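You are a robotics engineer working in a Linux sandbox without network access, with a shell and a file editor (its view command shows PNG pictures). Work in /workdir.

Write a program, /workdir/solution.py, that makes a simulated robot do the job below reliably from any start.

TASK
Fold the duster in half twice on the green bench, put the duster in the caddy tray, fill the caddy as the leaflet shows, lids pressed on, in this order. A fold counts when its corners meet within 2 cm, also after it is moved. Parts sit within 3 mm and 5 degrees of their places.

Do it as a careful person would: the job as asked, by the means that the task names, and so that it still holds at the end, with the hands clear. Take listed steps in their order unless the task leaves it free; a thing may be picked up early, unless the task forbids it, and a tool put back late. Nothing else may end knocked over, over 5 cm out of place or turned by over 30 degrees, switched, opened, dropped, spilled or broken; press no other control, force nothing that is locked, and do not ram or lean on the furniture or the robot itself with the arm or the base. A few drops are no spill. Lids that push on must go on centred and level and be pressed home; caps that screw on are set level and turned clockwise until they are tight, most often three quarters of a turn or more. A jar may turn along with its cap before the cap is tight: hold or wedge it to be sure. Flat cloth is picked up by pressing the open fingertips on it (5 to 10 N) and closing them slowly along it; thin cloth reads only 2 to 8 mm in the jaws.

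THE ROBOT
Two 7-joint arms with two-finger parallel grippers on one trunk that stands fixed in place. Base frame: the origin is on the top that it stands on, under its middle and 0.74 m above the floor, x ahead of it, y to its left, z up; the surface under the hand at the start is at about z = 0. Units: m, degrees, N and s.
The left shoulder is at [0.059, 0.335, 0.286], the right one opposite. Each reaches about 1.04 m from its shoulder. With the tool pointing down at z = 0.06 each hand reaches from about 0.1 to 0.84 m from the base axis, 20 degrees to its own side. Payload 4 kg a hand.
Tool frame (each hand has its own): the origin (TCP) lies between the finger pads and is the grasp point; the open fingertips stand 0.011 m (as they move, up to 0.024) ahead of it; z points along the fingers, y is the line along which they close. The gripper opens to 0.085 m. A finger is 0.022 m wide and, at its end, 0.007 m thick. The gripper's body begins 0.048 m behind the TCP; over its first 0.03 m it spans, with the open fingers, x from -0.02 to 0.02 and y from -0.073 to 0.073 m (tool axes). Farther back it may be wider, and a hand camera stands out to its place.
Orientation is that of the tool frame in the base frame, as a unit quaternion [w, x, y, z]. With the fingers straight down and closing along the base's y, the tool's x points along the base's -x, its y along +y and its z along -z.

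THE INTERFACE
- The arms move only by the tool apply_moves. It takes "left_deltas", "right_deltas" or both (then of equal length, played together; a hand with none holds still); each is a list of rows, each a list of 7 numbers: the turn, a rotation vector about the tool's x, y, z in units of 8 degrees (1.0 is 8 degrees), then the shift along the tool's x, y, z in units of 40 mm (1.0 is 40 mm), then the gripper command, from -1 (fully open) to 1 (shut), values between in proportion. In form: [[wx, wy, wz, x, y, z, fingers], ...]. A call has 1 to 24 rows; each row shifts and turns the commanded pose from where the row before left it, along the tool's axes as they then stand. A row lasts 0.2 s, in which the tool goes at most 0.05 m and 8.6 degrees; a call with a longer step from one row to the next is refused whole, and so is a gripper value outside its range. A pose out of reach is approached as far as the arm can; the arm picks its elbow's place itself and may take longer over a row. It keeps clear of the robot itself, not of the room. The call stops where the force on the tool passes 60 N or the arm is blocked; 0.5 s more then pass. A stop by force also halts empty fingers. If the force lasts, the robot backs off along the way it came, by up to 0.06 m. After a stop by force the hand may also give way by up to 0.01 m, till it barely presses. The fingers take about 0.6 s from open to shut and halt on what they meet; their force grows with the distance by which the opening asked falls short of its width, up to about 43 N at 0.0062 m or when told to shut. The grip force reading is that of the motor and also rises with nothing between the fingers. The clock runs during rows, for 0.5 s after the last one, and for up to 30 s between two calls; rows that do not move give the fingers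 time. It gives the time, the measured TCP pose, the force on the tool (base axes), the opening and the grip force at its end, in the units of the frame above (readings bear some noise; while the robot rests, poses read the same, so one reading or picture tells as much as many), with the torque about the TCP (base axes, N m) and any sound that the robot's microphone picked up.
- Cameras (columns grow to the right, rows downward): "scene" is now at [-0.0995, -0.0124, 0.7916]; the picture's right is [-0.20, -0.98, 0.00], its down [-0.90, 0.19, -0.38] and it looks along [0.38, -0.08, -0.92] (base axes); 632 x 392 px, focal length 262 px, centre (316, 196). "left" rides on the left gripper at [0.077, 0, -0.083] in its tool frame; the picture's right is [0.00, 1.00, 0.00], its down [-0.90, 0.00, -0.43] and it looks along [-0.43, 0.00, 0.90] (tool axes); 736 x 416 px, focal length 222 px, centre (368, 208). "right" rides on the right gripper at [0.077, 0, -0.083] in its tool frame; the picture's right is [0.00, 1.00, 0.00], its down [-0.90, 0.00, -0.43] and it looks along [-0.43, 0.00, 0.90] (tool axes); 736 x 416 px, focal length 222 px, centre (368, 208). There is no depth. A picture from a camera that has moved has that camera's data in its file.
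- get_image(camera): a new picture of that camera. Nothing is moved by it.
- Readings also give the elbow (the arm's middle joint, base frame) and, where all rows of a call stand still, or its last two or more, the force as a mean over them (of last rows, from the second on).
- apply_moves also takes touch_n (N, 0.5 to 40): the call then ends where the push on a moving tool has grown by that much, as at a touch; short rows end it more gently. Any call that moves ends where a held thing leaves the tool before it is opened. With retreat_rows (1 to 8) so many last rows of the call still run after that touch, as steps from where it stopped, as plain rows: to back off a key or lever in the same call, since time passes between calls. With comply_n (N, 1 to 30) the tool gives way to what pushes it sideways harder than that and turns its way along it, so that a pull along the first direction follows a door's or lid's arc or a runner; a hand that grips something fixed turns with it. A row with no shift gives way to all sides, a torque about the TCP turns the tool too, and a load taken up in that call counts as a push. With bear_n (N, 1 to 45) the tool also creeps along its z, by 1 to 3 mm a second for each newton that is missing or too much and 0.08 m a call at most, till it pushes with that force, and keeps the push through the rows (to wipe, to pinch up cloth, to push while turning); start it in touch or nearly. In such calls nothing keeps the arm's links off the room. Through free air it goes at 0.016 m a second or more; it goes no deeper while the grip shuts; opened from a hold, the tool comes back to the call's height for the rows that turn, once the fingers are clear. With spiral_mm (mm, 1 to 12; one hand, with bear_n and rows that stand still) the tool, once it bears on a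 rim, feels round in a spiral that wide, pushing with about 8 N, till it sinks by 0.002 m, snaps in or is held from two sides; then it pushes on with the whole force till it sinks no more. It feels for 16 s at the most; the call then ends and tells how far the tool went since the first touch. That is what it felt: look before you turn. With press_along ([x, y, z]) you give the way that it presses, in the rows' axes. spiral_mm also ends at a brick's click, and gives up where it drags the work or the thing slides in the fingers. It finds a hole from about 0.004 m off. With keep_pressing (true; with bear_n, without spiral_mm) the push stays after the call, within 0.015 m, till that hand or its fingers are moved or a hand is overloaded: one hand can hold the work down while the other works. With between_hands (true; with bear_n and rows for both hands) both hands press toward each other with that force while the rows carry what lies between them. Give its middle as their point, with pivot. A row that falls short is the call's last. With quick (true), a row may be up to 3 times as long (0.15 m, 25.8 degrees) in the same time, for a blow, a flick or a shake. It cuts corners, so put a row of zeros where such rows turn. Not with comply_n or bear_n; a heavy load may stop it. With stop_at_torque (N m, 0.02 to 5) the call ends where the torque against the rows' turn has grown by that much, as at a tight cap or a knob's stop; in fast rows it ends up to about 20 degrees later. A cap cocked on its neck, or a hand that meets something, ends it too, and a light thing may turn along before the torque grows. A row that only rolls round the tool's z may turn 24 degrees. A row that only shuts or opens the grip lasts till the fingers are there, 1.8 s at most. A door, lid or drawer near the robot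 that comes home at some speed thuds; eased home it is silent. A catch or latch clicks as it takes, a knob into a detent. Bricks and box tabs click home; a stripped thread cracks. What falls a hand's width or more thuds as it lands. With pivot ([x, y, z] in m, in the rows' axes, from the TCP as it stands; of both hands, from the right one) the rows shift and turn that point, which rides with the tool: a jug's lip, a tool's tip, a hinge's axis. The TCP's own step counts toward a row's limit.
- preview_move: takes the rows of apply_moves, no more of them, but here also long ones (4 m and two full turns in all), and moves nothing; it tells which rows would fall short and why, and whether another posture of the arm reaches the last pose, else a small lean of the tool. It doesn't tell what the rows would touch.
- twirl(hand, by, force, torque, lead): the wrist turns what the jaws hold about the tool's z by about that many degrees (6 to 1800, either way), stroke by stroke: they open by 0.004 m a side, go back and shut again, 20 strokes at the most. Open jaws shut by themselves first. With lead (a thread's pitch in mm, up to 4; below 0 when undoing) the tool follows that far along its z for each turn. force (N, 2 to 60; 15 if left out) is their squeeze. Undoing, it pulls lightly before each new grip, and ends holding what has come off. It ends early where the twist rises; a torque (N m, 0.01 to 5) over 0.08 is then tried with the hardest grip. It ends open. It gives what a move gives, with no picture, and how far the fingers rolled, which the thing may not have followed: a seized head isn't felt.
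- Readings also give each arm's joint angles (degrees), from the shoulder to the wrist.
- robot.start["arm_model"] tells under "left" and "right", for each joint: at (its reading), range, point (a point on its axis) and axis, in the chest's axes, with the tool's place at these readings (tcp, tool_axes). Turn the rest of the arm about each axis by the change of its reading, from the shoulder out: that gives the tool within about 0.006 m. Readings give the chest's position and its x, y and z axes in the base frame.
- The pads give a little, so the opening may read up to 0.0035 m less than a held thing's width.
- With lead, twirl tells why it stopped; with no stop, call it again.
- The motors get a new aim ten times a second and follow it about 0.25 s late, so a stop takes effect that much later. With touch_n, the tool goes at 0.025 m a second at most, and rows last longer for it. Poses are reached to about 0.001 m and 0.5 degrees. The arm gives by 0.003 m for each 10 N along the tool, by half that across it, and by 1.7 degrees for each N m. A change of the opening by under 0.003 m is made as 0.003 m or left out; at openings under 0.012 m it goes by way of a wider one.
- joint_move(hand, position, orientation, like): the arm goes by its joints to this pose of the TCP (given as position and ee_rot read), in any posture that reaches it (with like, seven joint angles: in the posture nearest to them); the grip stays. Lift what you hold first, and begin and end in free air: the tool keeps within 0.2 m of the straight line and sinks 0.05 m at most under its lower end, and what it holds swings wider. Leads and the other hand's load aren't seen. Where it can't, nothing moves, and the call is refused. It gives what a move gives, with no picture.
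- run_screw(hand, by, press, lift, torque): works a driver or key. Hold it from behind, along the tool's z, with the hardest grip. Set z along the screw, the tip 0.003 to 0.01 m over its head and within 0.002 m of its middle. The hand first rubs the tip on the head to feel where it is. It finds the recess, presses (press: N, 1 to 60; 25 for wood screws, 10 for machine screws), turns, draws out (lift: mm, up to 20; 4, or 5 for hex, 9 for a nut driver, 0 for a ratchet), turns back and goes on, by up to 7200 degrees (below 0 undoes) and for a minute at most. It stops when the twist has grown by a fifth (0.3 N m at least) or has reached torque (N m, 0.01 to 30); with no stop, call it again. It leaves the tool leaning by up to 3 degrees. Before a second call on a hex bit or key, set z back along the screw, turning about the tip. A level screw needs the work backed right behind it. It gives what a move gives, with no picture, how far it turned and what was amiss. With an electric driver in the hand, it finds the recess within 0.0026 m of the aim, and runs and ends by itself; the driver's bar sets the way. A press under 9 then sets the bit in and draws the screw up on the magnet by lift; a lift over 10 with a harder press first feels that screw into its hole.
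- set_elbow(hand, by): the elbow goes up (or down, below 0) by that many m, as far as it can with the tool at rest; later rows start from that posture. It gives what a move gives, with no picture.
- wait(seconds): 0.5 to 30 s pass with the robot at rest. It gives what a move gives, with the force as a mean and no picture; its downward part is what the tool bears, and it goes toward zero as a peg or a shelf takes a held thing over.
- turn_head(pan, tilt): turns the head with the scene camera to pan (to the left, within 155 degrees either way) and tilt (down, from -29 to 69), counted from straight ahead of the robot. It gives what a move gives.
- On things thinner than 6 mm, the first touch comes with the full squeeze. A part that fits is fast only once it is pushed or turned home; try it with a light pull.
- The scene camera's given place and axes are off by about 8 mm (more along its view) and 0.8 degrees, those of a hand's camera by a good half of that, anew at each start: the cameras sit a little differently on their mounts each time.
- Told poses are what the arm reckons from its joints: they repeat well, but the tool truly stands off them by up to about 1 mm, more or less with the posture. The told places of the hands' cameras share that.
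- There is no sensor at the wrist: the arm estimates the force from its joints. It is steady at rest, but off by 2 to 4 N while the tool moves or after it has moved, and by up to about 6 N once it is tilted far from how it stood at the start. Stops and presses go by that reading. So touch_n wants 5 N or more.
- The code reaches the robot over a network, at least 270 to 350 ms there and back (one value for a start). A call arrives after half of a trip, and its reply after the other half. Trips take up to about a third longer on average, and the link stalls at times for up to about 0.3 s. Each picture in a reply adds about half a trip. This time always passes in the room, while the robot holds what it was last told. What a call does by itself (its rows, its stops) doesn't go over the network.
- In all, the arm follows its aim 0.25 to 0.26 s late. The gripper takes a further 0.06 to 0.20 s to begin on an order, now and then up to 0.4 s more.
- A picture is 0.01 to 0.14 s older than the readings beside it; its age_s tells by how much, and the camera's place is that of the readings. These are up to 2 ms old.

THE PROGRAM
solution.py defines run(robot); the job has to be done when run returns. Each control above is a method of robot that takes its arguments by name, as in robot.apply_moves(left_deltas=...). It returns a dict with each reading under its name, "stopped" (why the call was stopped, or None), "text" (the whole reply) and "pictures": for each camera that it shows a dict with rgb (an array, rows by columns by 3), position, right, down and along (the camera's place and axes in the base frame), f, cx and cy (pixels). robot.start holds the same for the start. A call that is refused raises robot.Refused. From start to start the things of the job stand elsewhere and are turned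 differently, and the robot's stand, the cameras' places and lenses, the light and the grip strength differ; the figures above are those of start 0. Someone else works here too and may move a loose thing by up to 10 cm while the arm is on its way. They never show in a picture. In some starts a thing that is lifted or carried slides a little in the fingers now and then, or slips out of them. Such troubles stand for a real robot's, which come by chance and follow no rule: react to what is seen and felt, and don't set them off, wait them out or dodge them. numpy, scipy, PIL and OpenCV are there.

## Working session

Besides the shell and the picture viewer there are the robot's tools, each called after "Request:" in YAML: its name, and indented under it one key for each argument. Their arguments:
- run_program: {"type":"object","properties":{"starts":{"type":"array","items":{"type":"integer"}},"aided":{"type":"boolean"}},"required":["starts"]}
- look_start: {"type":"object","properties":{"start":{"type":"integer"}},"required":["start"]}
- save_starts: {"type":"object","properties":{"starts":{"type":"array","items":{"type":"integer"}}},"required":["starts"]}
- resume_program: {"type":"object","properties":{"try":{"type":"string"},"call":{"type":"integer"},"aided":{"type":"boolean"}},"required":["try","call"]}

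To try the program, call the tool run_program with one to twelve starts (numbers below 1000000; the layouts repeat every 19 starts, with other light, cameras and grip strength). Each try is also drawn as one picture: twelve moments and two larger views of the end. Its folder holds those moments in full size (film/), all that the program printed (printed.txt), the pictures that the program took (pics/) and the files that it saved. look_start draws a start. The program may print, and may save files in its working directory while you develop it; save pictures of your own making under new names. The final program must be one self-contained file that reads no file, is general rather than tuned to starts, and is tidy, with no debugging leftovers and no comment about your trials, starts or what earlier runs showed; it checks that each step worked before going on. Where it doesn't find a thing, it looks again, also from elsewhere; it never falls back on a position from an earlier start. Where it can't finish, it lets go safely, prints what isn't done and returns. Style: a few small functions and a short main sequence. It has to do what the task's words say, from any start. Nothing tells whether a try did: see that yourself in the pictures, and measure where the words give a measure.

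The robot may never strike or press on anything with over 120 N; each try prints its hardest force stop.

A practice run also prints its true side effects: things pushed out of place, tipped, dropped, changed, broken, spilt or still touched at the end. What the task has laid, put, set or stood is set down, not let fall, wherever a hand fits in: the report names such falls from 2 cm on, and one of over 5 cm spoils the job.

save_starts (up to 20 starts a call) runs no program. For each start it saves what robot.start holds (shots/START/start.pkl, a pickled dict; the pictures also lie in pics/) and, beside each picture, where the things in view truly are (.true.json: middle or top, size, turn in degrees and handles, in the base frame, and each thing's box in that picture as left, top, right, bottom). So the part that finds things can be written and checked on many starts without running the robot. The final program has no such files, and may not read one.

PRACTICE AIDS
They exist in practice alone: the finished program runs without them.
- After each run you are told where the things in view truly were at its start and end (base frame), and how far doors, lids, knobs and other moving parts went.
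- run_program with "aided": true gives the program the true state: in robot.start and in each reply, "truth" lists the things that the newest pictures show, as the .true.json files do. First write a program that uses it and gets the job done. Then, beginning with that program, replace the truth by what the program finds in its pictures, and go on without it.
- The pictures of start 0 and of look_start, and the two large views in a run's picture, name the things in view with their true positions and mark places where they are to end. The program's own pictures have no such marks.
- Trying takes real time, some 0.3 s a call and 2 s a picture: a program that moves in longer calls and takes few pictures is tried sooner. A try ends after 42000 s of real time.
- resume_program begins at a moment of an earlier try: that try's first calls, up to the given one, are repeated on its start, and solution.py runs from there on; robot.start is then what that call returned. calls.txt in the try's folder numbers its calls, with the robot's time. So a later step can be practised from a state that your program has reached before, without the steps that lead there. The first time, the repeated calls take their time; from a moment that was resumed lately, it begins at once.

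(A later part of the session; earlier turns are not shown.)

```bash
cd /workdir; cat > dev/replay.py <<'E'
# replay.py RUNDIR... : play a run's own solution.py against its recorded replies; dumps in-hand and after-put looks
import sys,os,glob,pickle,types,cv2,numpy as np,tempfile; sys.path.insert(0,'/workdir/dev')
from rec import calls
class Done(BaseException): pass
class Replay:
    class Refused(Exception): pass
    def __init__(s,run):
        s.c=calls(run); s.start=dict(s.c[0][2],pictures={}); s.k=0; f=sorted(f for f in glob.glob(run+'/pics/*.png') if '/000_' not in f); s.files=iter(f[len(f)-sum(c[0]=='get_image' for c in s.c):])
    def __getattr__(s,n):
        def f(**kw):
            s.k+=1
            if s.k>=len(s.c) or s.c[s.k][0]!=n: print('diverged' if s.k<len(s.c) else 'end',s.k,file=sys.stderr); raise Done
            d=dict(s.c[s.k][2]); d['pictures']={c:dict(m,rgb=cv2.imread(next(s.files))[:,:,::-1]) for c,m in d['cams'].items()} if n=='get_image' else {}
            return d
        return f
for run in map(os.path.abspath,sys.argv[1:]):
    os.chdir(tempfile.mkdtemp()); m=types.ModuleType('sol'); sys.modules['sol']=m; ns=m.__dict__; exec(open(run+'/solution.py').read(),ns); out=[]; last={}
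    look,cg,la=ns['look'],ns['check_grip'],ns['look_at']
    def look2(rig,c): last['p']=look(rig,c); return last['p']
    def pack(rig,part,**k):
        p=last['p']; t=ns['truth_of'](rig,part,part.middle(part.frame))
        out.append(dict(k,name=part.name,n=rig.robot.n,tool=rig.tool('right'),truth=t,caddy=rig.room.caddy,pic=(p.rgb.astype(np.float16),p.camera,p.focal,p.centre,p.free)))
    def cg2(rig,move):
        g=move.grip.copy()
        try: cg(rig,move)
        finally: pack(rig,move.part,kind='held',grip=g,home=move.homeward)
    def la2(rig,part,spreads):
        f=part.frame.copy()
        try: la(rig,part,spreads)
        finally: pack(rig,part,kind='put' if spreads[3]==.05 else 'pre',frame=f)
    ns.update(look=look2,check_grip=cg2,look_at=la2,print=lambda *a,**k:None)
    try: ns['run'](Replay(run))
    except Done: pass
    pickle.dump(out,open('/workdir/dev/dumps/'+os.path.basename(run)+'.pkl','wb')); print(run,len(out),flush=True)
E
mkdir -p dev/dumps; cd runs; nohup python3 ../dev/replay.py 036_start266 036_start269 036_start272 036_start281 036_start279 036_start275 036_start280 036_start278 036_start282 029_start54 029_start45 > /tmp/replay.txt 2>&1 &
cd /workdir; cp src/60_plan.py dev/old_60_v1.py; python3 - <<'E'
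s=open('/workdir/src/60_plan.py').read()
a=s.index('def options(rig, part, lay=True):'); 
new='''def carry_path(rig, move, pick):
    """Tool poses from the pick to just over the goal: round the shoulder, and as low as the hand and its load allow."""
    start, end = shifted(pick, 0.015 * Z), shifted(move.goal @ move.grip, (0.025 if move.homeward else 0.015) * Z)
    shoulder = level(rig.arms[HAND].points[1])
    radii = [level(frame[:3, 3]) - shoulder for frame in (start, end)]
    midway = pose(shoulder + unit(sum(radii)) * norm(radii).mean() + Z * (start[2, 3] + end[2, 3]) / 2,
                  Slerp((0, 1), Rotation.from_matrix([start[:3, :3], end[:3, :3]]))(0.5).as_matrix())
    load = apply(inv(move.grip), move.part.shape.hull[::3])
    balls = np.vstack([hand_balls(move.width), np.c_[load, np.zeros(len(load))]])
    for top in np.arange(0.03, 0.25, 0.015):
        path = [raised(frame, top) for frame in (start, midway, end)]
        rows = spaced([np.array(path)], 0.05, 25, ease=False)[0]
        if rig.gaps(apply(rows, balls[:, :3]), balls[:, 3], [move.part]).min() > 0.011:
            break
    return [*path, end]


def playable(rig, move):
    """The tool's poses from closing in to backing off, if the arm can play them all; else None."""
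    pick, place = move.part.frame @ move.grip, move.goal @ move.grip
    path = [move.backed(pick), pick, *carry_path(rig, move, pick), place, move.backed(place)]
    rig.opening[HAND] = move.opening
    return path if len(rig.traces(HAND, rough_rows(path)[0], [move.part])[0]) else None


def options(rig, part, stops, budget):
    """First moves, with their paths, of the routes that take a part home with so many stops to stand it up or turn it."""
    if part.round and abs(part.frame[2, 2]) < 0.999:
        part.frame = part.frame @ spun(bearing(part.frame[2, :2]))
    frame, picks = part.frame, picks_of(rig, part)
    tilts = [70 if part.height < 0.02 else part.lying] * (stops > 1) + [0]
    for tilt, spot in itertools.product(tilts, free_spots(rig, part)) if stops else [(0, None)] * bool(frame[2, 2] > 0.9999):
        dead_ends = []
        fresh = (move for move in moves_to(rig, part, picks, tilt, spot) if not any(alike(part, move.goal, goal) for goal in dead_ends))
        for move, _ in zip(itertools.islice(fresh, 12 if stops else 30), budget):
            if path := playable(rig, move):
                part.frame = move.goal
                leads_home = not stops or next(options(rig, part, stops - 1, budget), None)
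                part.frame = frame
                if leads_home:
                    yield move, path
                else:
                    dead_ends.append(move.goal)


def alike(part, a, b):
    return angle_between(a[:3, 2], b[:3, 2]) < 40 and (part.round or abs(a[:3, 0] @ b[:3, 0]) > 0.75)


def plan_move(rig, part):
    """The first move on the shortest route home, and the way to its start."""
    for stops in range(4):
        for move, path in itertools.islice(options(rig, part, stops, iter(range(150))), 6):
            rig.opening[HAND] = move.opening
            if way := rig.way(HAND, path, [part]):
                return move, way
    raise Trouble(f"no way to take the {part.name}")
'''
s=s[:a]+new
s=s.replace("if len(chosen) < 5 and","if len(chosen) < 7 and")
open('/workdir/src/60_plan.py','w').write(s)
E
sed -n 1,16p src/10_geom.py; python3 dev/t_plan.py 2 10 9 1 4 5 | cut -c1-330; cat /tmp/replay.txt
```

```text
import itertools
from contextlib import suppress
from dataclasses import dataclass, field, replace
from functools import cached_property

import cv2
import numpy as np
from numpy.linalg import inv
from scipy import ndimage, optimize
from scipy.spatial.transform import Rotation, Slerp

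X, Y, Z = np.eye(3)
HANDS = ("left", "right")


class Trouble(Exception):
2 total 139 black tin 3s 22>0 p8>30 t8; oil 4s 90>90 p0>0 t5; oil 2s 90>0 p45>45 t4; brush 2s 18>0 p18>0 t5; knob 6s 97>97 p7>7 t4; knob 4s 97>0 p37>60 t3
10 total 127 black tin 3s 26>0 p11>15 t4; brown lid 4s 22>0 p15>30 t7; oil 4s 90>90 p0>0 t5; oil 3s 90>0 p45>45 t7
9 total 141 cream 4s 90>90 p15>15 t4; cream 2s 90>0 p45>45 t3; brush 2s 14>0 p39>45 t14; brush 2s 0>0 p0>0 t17
[  100]   no swing right [-17.0, 60.0, 26.0, 57.0, 164.0, -111.0, 10.0] [0.1, 0.039, 0.054, 0.018, -0.038, -0.068, -0.065, -0.03, -0.055, -0.053, 0.007, 0.04]
[  100]   HERE left [5.0, 22.0, 32.0, 98.0, -29.0, 84.0, -34.0] clear 0.0446 room 0.0446 10 [0.3445, 0.3946, 0.6017] own 0.2168 slack 28.4
[  100]   HERE right [-57.0, 36.0, -45.0, 114.0, 36.0, 45.0, 141.0] clear 0.0516 room 0.0711 22 [0.4149, -0.4713, 0.0803] own 0.2167 slack 25.9
1 total 143 brown tin 3s 23>0 p8>15 t5; brown lid 1s 0>0 p30>30 t3; oil 5s 90>90 p0>0 t11; oil 4s 90>0 p45>45 t20; brush 1s 0>0 p22>22 t18
4 total 160 oil 4s 90>90 p0>0 t5; oil 2s 90>0 p45>45 t4; cream 2s 90>0 p30>60 t4; brush 1s 0>0 p22>22 t14; knob 6s 97>97 p7>7 t4; knob 4s 97>0 p37>60 t19
5 total 171 black tin 3s 22>0 p8>30 t4; cleaner 4s 90>90 p21>15 t10; cleaner 2s 90>0 p30>60 t3; cream 4s 90>90 p0>0 t4; cream 2s 90>0 p30>60 t3; brush 2s 15>0 p17>30 t5; knob 6s 97>97 p7>7 t4; knob 3s 97>0 p37>60 t3
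/workdir/runs/036_start266 53
Traceback (most recent call last):
  File "/workdir/runs/../dev/replay.py", line 17, in <module>
    os.chdir(tempfile.mkdtemp()); m=types.ModuleType('sol'); sys.modules['sol']=m; ns=m.__dict__; exec(open(run+'/solution.py').read(),ns); out=[]; last={}
                                                                                                       ~~~~^^^^^^^^^^^^^^^^^^^^
FileNotFoundError: [Errno 2] No such file or directory: '/tmp/tmp0xonh7_6/036_start269/solution.py'
```

```bash
cd /workdir && ls && wc -l src/*.py && ls runs | tail -20
```

```text
__pycache__
calls.pkl
dev
pics
runs
shots
solution.py
src
start0
v
   119 src/10_geom.py
   117 src/20_arm.py
   247 src/30_rig.py
   122 src/40_see.py
   141 src/45_shape.py
    82 src/50_caddy.py
   156 src/55_parts.py
   151 src/60_plan.py
   151 src/70_fill.py
   185 src/80_cloth_see.py
   404 src/85_cloth.py
    66 src/90_main.py
  1941 total
035_start195
035_start196
035_start197
035_start198
035_start199
035_start200
035_start201
035_start203
036_start266
036_start268
036_start269
036_start272
036_start275
036_start276
036_start278
036_start279
036_start280
036_start281
036_start282
036_start284
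```

```bash
cd /workdir && cat src/70_fill.py
```

```text
# ---------------------------------------------------------------- filling the caddy

# Places to look from: x and y from the caddy's middle, height, yaw and lean.
SURVEY = {"right": [(0, -0.08, 0.17, 0, -10), (-0.11, -0.25, 0.2, 0, -12), (-0.05, -0.34, 0.18, -90, -15),
                    (-0.10, 0.02, 0.17, -90, -15), (-0.08, -0.10, 0.18, -180, 0)],
          "left": [(-0.07, 0.15, 0.17, 180, -15), (-0.05, 0.08, 0.17, 270, -15)]}
CLOSE = (10, 7, 5, 3, 3, 2, 2)


def view(rig, hand, place):
    rig.travel(hand, pose(rig.room.board[:3, 3] + place[:3], downward(*place[3:])))
    return look(rig, hand)


def survey(rig, parts, pictures=None):
    """Find these parts anew."""
    rig.jaws({HAND: FULL_OPEN})
    pictures = pictures or [view(rig, HAND, place) for place in SURVEY[HAND]]
    track_caddy(rig, pictures, 0.005, (12, 9, 6, 4, 3, 2, 2))
    find_parts(rig, parts, pictures)
    for part in parts:
        if part.frame is not None and not part.seated(rig.room.caddy) and (rest := settled(rig, part, part.frame)) is not None:
            part.frame = rest
    log('  survey', rig.robot.n, [p.name for p in parts if p.frame is None])


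def look_at(rig, part, spreads):
    """Fit a part's pose again to a close picture."""
    frame, quality = refine(part, part.frame, [look(rig, HAND)], spreads, CLOSE)
    note(rig, 'look', part, frame, quality, part.frame)
    if quality < 0.2:
        raise Trouble(f"the {part.name} is not where it should be")
    part.frame = frame


def take(rig, move):
    """From just above the part, look closely, close in and grip it."""
    part = move.part
    flat = settled(rig, part, part.frame) is not None
    look_at(rig, part, (0.004, 0.004, 1e-5, 1e-5, 1e-5, 0.1) if flat else (0.002, 0.002, 0.0005, 0.02, 0.02, 0.03))
    pick = part.frame @ move.grip
    rig.glide({HAND: [move.backed(pick, 0.8)]}, 0.08)
    if rig.glide({HAND: [pick]}, 0.025, touch_n=7) and norm(rig.tool(HAND)[:3, 3] - pick[:3, 3]) > 0.003:
        raise Trouble(f"the fingers met something beside the {part.name}")
    rig.jaws({HAND: move.width - 0.008}, 6)
    log('  gripped', round(rig.width(HAND) - move.width, 4), rig.state['right_gripper_force'])
    if abs(rig.width(HAND) - move.width + 0.001) > 0.004:
        raise Trouble(f"the {part.name} is not in the fingers")
    grip = inv(part.frame) @ rig.tool(HAND)
    move.grip = shifted(grip, -grip[:3, 1] * (grip[:3, 1] @ grip[:3, 3]))


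def check_grip(rig, move):
    """See how the part sits in the fingers, for it may have slid, and where the caddy is."""
    part, picture = move.part, look(rig, HAND)
    held = inv(move.grip)

    def moved(values):
        return about(part.middle(held), nudge(values)) @ held

    values, borne = fit_edges([(part.shape, picture)], lambda v: [rig.tool(HAND) @ moved(v)],
                              (0.003, 0.0003, 0.003, 0.003, 0.08, 0.003), CLOSE)
    log('  inhand', rig.robot.n, (values[:3] * 1000).round(1), np.degrees(values[4]).round(1), borne.round())
    note(rig, 'held', part, rig.tool(HAND) @ moved(values), 0, rig.tool(HAND) @ held)
    move.grip, part.frame = inv(moved(values)), rig.tool(HAND) @ moved(values)
    if move.homeward:
        before = rig.room.caddy
        if not track_caddy(rig, [picture]):
            raise Trouble("the caddy is not where it was")
        move.goal = rig.room.caddy @ inv(before) @ move.goal


def put(rig, move):
    """Lower the part onto its goal, feeling for the pocket if it lands on the rim, and let go."""
    place = move.goal @ move.grip
    rig.settle(HAND, shifted(place, 0.016 * Z), 0.0003)
    touched = rig.glide({HAND: [shifted(place, -0.005 * Z)]}, 0.012, touch_n=6)
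    log('  touched', touched, ((rig.tool(HAND) - place)[:3, 3] * 1000).round(1), rig.force(HAND))
    if move.homeward and rig.tool(HAND)[2, 3] - place[2, 3] > 0.005:
        rig.play({HAND: [[0] * 6 + [rig.command(HAND)]] * 4}, bear_n=10, spiral_mm=4, press_along=(-rig.tool(HAND)[2, :3]).tolist())
        log('  SPIRAL', ((rig.tool(HAND) - place)[:3, 3] * 1000).round(1), rig.force(HAND))
    rig.jaws({HAND: move.opening}, 4)
    rig.glide({HAND: [move.backed(rig.tool(HAND))]}, 0.08)
    move.part.frame = move.goal


def press_lid(rig, part):
    """Push a lid with the shut fingertips on its middle, harder and harder until it snaps on."""
    top = pose(apply(part.frame, Z * part.height) + Z * fingertip(0), downward(bearing(-rig.tool(HAND)[:3, 0])))
    rig.jaws({HAND: 0})
    rig.travel(HAND, shifted(top, 0.02 * Z), top, ignore=rig.parts)
    rig.glide({HAND: [shifted(top, -0.004 * Z)]}, 0.012, touch_n=6)
    for force in (20, 30, 38, 45):
        rig.play({HAND: [[0] * 6 + [1]] * 8}, bear_n=force)
        log('  lid press', force, ((rig.tool(HAND) - top)[:3, 3] * 1000).round(1), rig.force(HAND))
        if "snap" in rig.heard:
            break
    rig.glide({HAND: [shifted(top, 0.03 * Z)]}, 0.05)
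    if "snap" not in rig.heard:
        raise Trouble(f"the {part.name} has not snapped on")


def move_part(rig, part):
    """Make one move with a part: into its place, or into a better pose for that."""
    move, way = plan_move(rig, part)
    log(part.name, 'call', rig.robot.n, 't', rig.robot.t, 'home', move.homeward, 'tilt', round(angle_between(part.frame[:3, 2], Z)), 'pitch', [round(angle_between((f @ move.grip)[:3, 2], -Z)) for f in (part.frame, move.goal)], 'swings', len(way[1]))
    rig.jaws({HAND: move.opening})
    rig.go(HAND, way)
    take(rig, move)
    try:
        rig.glide({HAND: carry_path(rig, move, rig.tool(HAND))}, 0.12)
        check_grip(rig, move)
    except Trouble:
        if rig.width(HAND) > move.width - 0.005:
            rig.glide({HAND: [shifted(rig.tool(HAND), -0.15 * Z)]}, 0.025, touch_n=6)
        raise
    put(rig, move)
    look_at(rig, part, (0.002, 0.002, 0.002, 0.05, 0.05, 0.05))
    if not move.homeward:
        part.frame = settled(rig, part, part.frame)
    elif part.seated(rig.room.caddy):
        part.frame = move.goal
    else:
        raise Trouble(f"the {part.name} does not sit in its place")


def let_go(rig, hand):
    """Open the fingers a little and lift the hand clear."""
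    with suppress(Trouble):
        rig.jaws({hand: min(rig.width(hand) + 0.016, FULL_OPEN)}, 3)
    with suppress(Trouble):
        rig.glide({hand: [raised(rig.tool(hand), min(rig.tool(hand)[2, 3] + 0.07, 0.16))]}, 0.08)


def fit_part(rig, part):
    """Get a part into its place, and a lid pressed on."""
    rig.heard.clear()
    for _ in range(12):
        try:
            if part.frame is None:
                survey(rig, rig.parts[rig.parts.index(part):])
            elif not part.seated(rig.room.caddy):
                move_part(rig, part)
            else:
                return press_lid(rig, part) if part.name.endswith("lid") else None
        except Trouble as trouble:
            log('TROUBLE', trouble)
            print(f"{part.name}: {trouble}; trying again")
            part.frame = None
            let_go(rig, HAND)
    raise Trouble(f"the {part.name} is not in its place")
```

```bash
cd /workdir && cat src/60_plan.py src/55_parts.py
```

```text
# ---------------------------------------------------------------- planning how to move a part

HAND = "right"
REACHES_IN = (0.011, 0), (0.007, 0), (0.004, 0), (0.002, 0.005)    # how far the pads go past a hold, and aside of it


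@dataclass
class Move:
    """How a part is to be held, as the tool's pose in its frame, and where it is to go."""
    part: Part
    grip: np.ndarray
    width: float
    goal: np.ndarray = None
    homeward: bool = False

    @property
    def opening(self):
        return min(self.width + 0.016, FULL_OPEN)

    def backed(self, tool, share=1.0):
        """The pose from which the hand closes in on this one, just clear of the part."""
        return shifted(tool, -share * (0.03 + self.part.height / 2) * unit(tool[..., :3, 2] - Z))


def fitness(rig, move, tools):
    """Cost of gripping or letting go at these tool poses; infinite where the arm has no room or reach."""
    cost = (angle_between(tools[:, :3, 2], -Z) / 35) ** 2 + 6 * np.abs(tools[:, 2, 1])
    cost[tools[:, 2, 2] > -0.4] = np.inf
    for back, jaws in ((0, move.width), (0, move.opening), (0.4, move.opening), (1, move.opening)):
        live = np.nonzero(np.isfinite(cost))[0]
        joints = rig.arms[HAND].elbow_up(move.backed(tools[live], back))
        centres, radii = arm_balls(joints, move.backed(tools[live], back), hand_balls(jaws))
        span, room = norm(joints[:, 2] - joints[:, 0]), rig.gaps(centres, radii, [move.part])
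        aside = rig.gaps(centres + 0.012 * Z, radii, [move.part])
        fine = (span > 0.256) & (span < 0.7) & (room > 0.0008) & (rig.own_gaps(centres, radii) > 0.012)
        cost[live] += np.where(fine, np.exp(-np.abs(aside) / 0.005) + np.exp(-np.abs(room) / 0.001) + 0.3 * np.exp((0.256 - span) / 0.015), np.inf)
    return cost


def picks_of(rig, part):
    """Ways to take a part where it lies: cost, move and the grip's turn about the part's axis, the cheapest first."""
    picks = []
    for rank, (height, width, spins) in enumerate(part.holds):
        for pitch, (depth, aside) in itertools.product((0, 15, 22, *range(30, 140, 15)), REACHES_IN):
            for lean in {pitch, -pitch}:
                axes = downward(0, lean)
                grip = pose(Z * height - axes @ (np.sign(lean) * aside, 0, fingertip(width) - depth), axes)
                grips = np.array([spun(spin) @ grip for spin in spins])
                if (part.frame @ grips)[:, 2, 2].min() < -0.4:
                    costs = 2 * rank + 0.008 / depth + fitness(rig, Move(part, grip, width), part.frame @ grips)
                    picks += [(costs[i], Move(part, grips[i], width), spins[i]) for i in np.argsort(costs)[:4] if costs[i] < np.inf]
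    return sorted(picks, key=lambda pick: pick[0])


def free_spots(rig, part):
    """Level places, clear of other things and handy for the arm, nearest to the part first."""
    spots = apply(rig.room.board, [(x, y, 0) for x in np.arange(-0.2, 0.2, 0.02) for y in np.arange(-0.5, 0.5, 0.02)])
    spots[:, 2] = ground(rig, spots)
    around = spots[:, None] + [(part.size / 2 + 0.012) * heading(a) for a in range(0, 360, 30)]
    reach = norm((spots - rig.arms[HAND].points[1])[:, :2])
    fine = (ground(rig, around) == spots[:, 2:]).all(axis=1) & (spots[:, 2] < 0.02) & (reach > 0.29) & (reach < 0.62)
    fine &= rig.room.distance(spots + 0.12 * Z) > 0.075
    for other in rig.parts:
        if other is not part and other.frame is not None:
            fine &= norm((spots - other.middle(other.frame))[:, :2]) > (part.size + other.size) / 2 + 0.015
    spots, chosen = spots[fine], []
    for spot in spots[np.argsort(norm(spots - part.frame[:3, 3]))]:
        if len(chosen) < 7 and all(norm(spot - other) > 0.09 for other in chosen):
            chosen.append(spot)
    return chosen


def goals_of(rig, part, spin, tilt, spot):
    """Poses for a part gripped with this turn: at home, or else resting on a spot, tipped about the line of the jaws."""
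    if spot is None:
        return np.array([rig.room.caddy @ part.home @ spun(yaw) for yaw in range(0, 360, 30 if part.round else 180)])
    turns = Rotation.from_euler("ZYZ", [(yaw, t, -spin) for yaw in range(0, 360, 30) for t in {tilt, -tilt}], degrees=True)
    return rested(rig, part, np.tile(spot, (len(turns), 1)), turns)


def moves_to(rig, part, picks, tilt, spot):
    """Moves to such goals that have room at both ends, the cheapest first."""
    moves = []
    for cost, move, spin in picks:
        if len(moves) > (200 if tilt else 60) or angle_between(move.grip[:3, 2], -Z) > 66 + tilt:
            continue
        goals, pick = goals_of(rig, part, spin, tilt, spot), part.frame @ move.grip
        turning = turned_by(inv(pick) @ goals @ move.grip) + turned_by(inv(rig.tool(HAND)) @ pick) / 2
        costs = cost + turning / 120 + fitness(rig, move, goals @ move.grip)
        moves += [(costs[i], replace(move, goal=goals[i], homeward=spot is None))
                  for i in np.argsort(costs)[:12 if tilt else 2] if costs[i] < np.inf]
    return [move for _, move in sorted(moves, key=lambda m: m[0])]


def carry_path(rig, move, pick):
    """Tool poses from the pick to just over the goal: round the shoulder, and as low as the hand and its load allow."""
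    start, end = shifted(pick, 0.015 * Z), shifted(move.goal @ move.grip, (0.025 if move.homeward else 0.015) * Z)
    shoulder = level(rig.arms[HAND].points[1])
    radii = [level(frame[:3, 3]) - shoulder for frame in (start, end)]
    midway = pose(shoulder + unit(sum(radii)) * norm(radii).mean() + Z * (start[2, 3] + end[2, 3]) / 2,
                  Slerp((0, 1), Rotation.from_matrix([start[:3, :3], end[:3, :3]]))(0.5).as_matrix())
    load = apply(inv(move.grip), move.part.shape.hull[::3])
    balls = np.vstack([hand_balls(move.width), np.c_[load, np.zeros(len(load))]])
    for top in np.arange(0.03, 0.25, 0.015):
        path = [raised(frame, top) for frame in (start, midway, end)]
        rows = spaced([np.array(path)], 0.05, 25, ease=False)[0]
        if rig.gaps(apply(rows, balls[:, :3]), balls[:, 3], [move.part]).min() > 0.011:
            break
    return [*path, end]


def playable(rig, move):
    """The tool's poses from closing in to backing off, if the arm can play them all; else None."""
    pick, place = move.part.frame @ move.grip, move.goal @ move.grip
    path = [move.backed(pick), pick, *carry_path(rig, move, pick), place, move.backed(place)]
    rig.opening[HAND] = move.opening
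    return path if len(rig.traces(HAND, rough_rows(path)[0], [move.part])[0]) else None


def options(rig, part, stops, budget):
    """First moves, with their paths, of the routes that take a part home with so many stops to stand it up or turn it."""
    if part.round and abs(part.frame[2, 2]) < 0.999:
        part.frame = part.frame @ spun(bearing(part.frame[2, :2]))
    frame, picks = part.frame, picks_of(rig, part)
    tilts = [70 if part.height < 0.02 else part.lying] * (stops > 1) + [0]
    for tilt, spot in itertools.product(tilts, free_spots(rig, part)) if stops else [(0, None)] * bool(frame[2, 2] > 0.9999):
        dead_ends = []
        fresh = (move for move in moves_to(rig, part, picks, tilt, spot) if not any(alike(part, move.goal, goal) for goal in dead_ends))
        for move, _ in zip(itertools.islice(fresh, 12 if stops else 30), budget):
            if path := playable(rig, move):
                part.frame = move.goal
                leads_home = not stops or next(options(rig, part, stops - 1, budget), None)
                part.frame = frame
                if leads_home:
                    yield move, path
                else:
                    dead_ends.append(move.goal)


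def alike(part, a, b):
    return angle_between(a[:3, 2], b[:3, 2]) < 40 and (part.round or abs(a[:3, 0] @ b[:3, 0]) > 0.75)


def plan_move(rig, part):
    """The first move on the shortest route home, and the way to its start."""
    for stops in range(4):
        for move, path in itertools.islice(options(rig, part, stops, iter(range(150))), 6):
            rig.opening[HAND] = move.opening
            if way := rig.way(HAND, path, [part]):
                return move, way
    raise Trouble(f"no way to take the {part.name}")
# ---------------------------------------------------------------- the parts, and finding them

ALL_ROUND = range(0, 360, 15)


@dataclass(eq=False)
class Part:
    """A part with its frame in the middle of its foot, z up when it stands as in the leaflet."""
    name: str
    shape: Shape
    colour: str                 # the colour that gives it away
    home: np.ndarray            # its place on the caddy
    holds: list                 # where the fingers may take it: height, width and turns about its axis
    lying: float = 90           # its tilt when it lies on its side
    frame: np.ndarray = None    # where it was last seen

    @property
    def height(self):
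        return self.shape.solids[0].heights[-1]

    @property
    def size(self):
        return np.ptp(self.shape.hull, axis=0).max()

    @property
    def round(self):
        return not self.shape.solids[0].core.any()

    def middle(self, frame):
        return apply(frame, Z * self.height / 2)

    def seated(self, caddy):
        """Whether it was last seen in its place."""
        return (self.frame is not None and angle_between(self.frame[:3, 2], Z) < 7
                and norm(self.middle(self.frame) - self.middle(caddy @ self.home)) < 0.0045)


def tin(colour, y):
    profile = [(0, 0, METAL), (25, 0, METAL), (25, 27, METAL), (23.4, 27, colour), (0, 27)]
    return Part(colour + " tin", Shape(Solid(profile)), colour, pose((0.003, y, 0.018)), [(0.021, 0.05, ALL_ROUND)])


def lid(colour, y):
    profile = [(0, 0, colour), (27.5, 0, colour), (27.5, 7.9, colour), (27.2, 8.5, colour), (21.1, 9.4, GOLD), (19.4, 9.5, colour), (0, 9.8)]
    return Part(colour + " lid", Shape(Solid(profile)), colour, pose((0.003, y, 0.037)),
                [(0.006, 0.055, ALL_ROUND), (0.0075, 0.055, ALL_ROUND)])


def bottle(name, colour, y):
    profile = [(0, 0, colour), (15, 0, colour), (15, 18, colour + " or cream"), (15, 43, colour), (15, 56, colour),
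               (8.5, 65, "black"), (9, 65.5, "black"), (9, 82, "black"), (0, 82)]
    return Part(name + " bottle", Shape(Solid(profile)), colour, pose((0.070, y, 0.018)), [(0.044, 0.03, ALL_ROUND)])


def leaflet_parts():
    """The parts in the order of the leaflet's steps, with the places that it shows."""
    knob = [(0, 0, "black"), (15, 0, "black"), (15, 9.5, "red"), (15, 14, "red"), (8, 19, "red"), (8, 27, "red"),
            (11.4, 37, "red"), (10.5, 42, "red"), (7, 46, "red"), (0, 46)]
    brush = [(0, 0, "black"), (3.5, 0, "black"), (3, 17, "brown"), (5, 17.1, "brown"), (5, 29.3, "brown"),
             (4, 30.5, "brown"), (0, 30.5)]
    return [tin("black", -0.142), tin("brown", -0.064), lid("black", -0.142), lid("brown", -0.064),
            bottle("oil", "amber", -0.055), bottle("cleaner", "blue", -0.103), bottle("cream", "cream", -0.151),
            Part("brush", Shape(Solid(brush, core=(34.2, 8.5))), "brown", pose((-0.066, -0.078, 0.018), turn(Z, 90)),
                 [(0.023, 0.028, (0, 180)), (0.023, 0.08, (90, 270))], 87),
            Part("knob", Shape(Solid(knob)), "red", pose((-0.066, -0.152, 0.018)),
                 [(0.036, 0.0228, ALL_ROUND), (0.009, 0.03, ALL_ROUND)], 97)]


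def ground(rig, points):
    """Height of what a loose thing would rest on below these points."""
    heights = np.zeros(points.shape[:-1])
    for solids, frame in (([BOARD], rig.room.board), (BODY, rig.room.caddy)):
        local = apply(inv(frame), points)
        for solid in solids:
            over = (np.abs(local[..., :2] - solid.at[:2]) < solid.core).all(axis=-1)
            heights[over] = min(solid.heights[-1], 0.028)
    return heights


def rested(rig, part, middles, turns):
    """Poses with these turns that touch the ground below these middles."""
    frames = np.tile(np.eye(4), (len(middles), 1, 1))
    frames[:, :3, :3] = turns.as_matrix()
    frames[:, :3, 3] = middles - frames[:, :3, 2] * part.height / 2
    points = apply(frames, part.shape.hull[::3])
    frames[:, 2, 3] += (ground(rig, points) - points[..., 2]).max(axis=1)
    return frames


def settled(rig, part, frame):
    """The pose in which the part truly rests, if this one is close to it; else None."""
    tilt = angle_between(frame[:3, 2], Z)
    rest = min((0, part.lying, 180), key=lambda rest: abs(rest - tilt))
    exact = about(part.middle(frame), pose((0, 0, 0), turn(np.cross(Z, frame[:3, 2]) + 1e-9, rest - tilt))) @ frame
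    drop = apply(exact, part.shape.hull)[:, 2].min() - ground(rig, part.middle(frame)[None])[0]
    return shifted(exact, -drop * Z) if abs(rest - tilt) < 7 and abs(drop) < 0.005 else None


def guesses(rig, part, pictures, spot):
    """The two ways to rest near a spot that suit the pictures' colours best."""
    rng, count, best = np.random.default_rng(0), 400, []
    for tilts in ((0, 0, 20), (90, 90, 90, 75, 105, 180)):
        angles = np.c_[rng.uniform(0, 360, count), rng.choice(tilts, count), rng.choice([0, 180] if tilts[0] else range(0, 360, 30), count)]
        frames = rested(rig, part, spot + rng.normal(0, 0.011, (count, 3)), Rotation.from_euler("ZXZ", angles, degrees=True))
        for shift, twist in ((0.005, 0.2), (0.003, 0.13), (0.002, 0.08), (0.001, 0.04), (0, 0)):
            top = frames[np.argsort(-likeness(part.shape, frames, pictures))[:10 if shift > 0.002 else 3]]
            frames = top.repeat(90 // len(top), axis=0)
            frames = np.r_[top, rested(rig, part, frames[:, :3, 3] + frames[:, :3, 2] * part.height / 2 + rng.normal(0, shift, (90, 3)),
                                       Rotation.from_rotvec(rng.normal(0, twist, (90, 3))) * Rotation.from_matrix(frames[:, :3, :3]))]
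        best.append(top[0])
    return best


def refine(part, frame, pictures, spreads=(0.005,) * 3 + (0.2,) * 3, reaches=(5, 4, 3, 3, 2, 2)):
    """Fit a pose to the edges in the pictures. Also gives how well edges and colours then agree, 1 at best."""
    def moved(values):
        return about(part.middle(frame), nudge(values)) @ frame

    values, borne = fit_edges([(part.shape, p) for p in pictures], lambda v: [moved(v)] * len(pictures), spreads, reaches)
    colours = (likeness(part.shape, moved(values)[None], pictures)[0] + 1) / 2
    odds = 0.7 if moved(values)[2, 2] < -0.5 else 1    # a bare underside has few edges to get wrong
    return moved(values), odds * colours * borne[:, 0].sum() / (borne[:, 1].sum() + 10)


def spots_of(rig, colour, pictures):
    """Places over the bench that look this colour from all sides."""
    grid = np.stack(np.meshgrid(np.arange(0.06, 0.76, 0.007), np.arange(-0.57, 0.62, 0.007) + rig.room.board[1, 3], (0.015, 0.025, 0.04)), -1)
    grid = grid.reshape(-1, 3)
    grid = grid[rig.room.distance(grid) > 0.002]
    cells = [p.cells(p.project(grid)) for p in pictures]
    seen = np.array([p.free[c] for p, c in zip(pictures, cells)])
    votes = (seen * [cv2.blur(p.chance(colour), (5, 5))[c] for p, c in zip(pictures, cells)]).sum(axis=0) / (seen.sum(axis=0) + 0.7)
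    spots = []
    while len(spots) < 9 and votes.max() > 0.22:
        near = (norm((grid - grid[votes.argmax()])[:, :2]) < 0.025) & (votes > 0.7 * votes.max())
        spots.append(grid[near].mean(axis=0))
        votes[norm((grid - spots[-1])[:, :2]) < 0.035] = 0
    return spots


def find_parts(rig, parts, pictures):
    """Set the frames of the parts that the pictures show, and forget those of the rest. The first may be at home."""
    spots = {colour: spots_of(rig, colour, pictures) for colour in {part.colour for part in parts}}
    found = [(parts[0], *refine(parts[0], rig.room.caddy @ parts[0].home, pictures, (0.002,) * 3 + (0.05,) * 3))]
    home = found[0][1]
    for part in parts:
        part.frame = None
        frames = np.array([frame for spot in spots[part.colour] for frame in guesses(rig, part, pictures, spot)]).reshape(-1, 4, 4)
        found += [(part, *refine(part, frame, pictures)) for frame in frames[likeness(part.shape, frames, pictures) > -0.25]]
    for part, frame, quality in sorted(found, key=lambda f: -f[2]):
        taken = [other.middle(other.frame) for other in rig.parts if other.frame is not None and frame is not home]
        if part.frame is None and quality > 0.25 and all(norm(part.middle(frame) - middle) > 0.027 for middle in taken):
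            part.frame = frame
    return found
```

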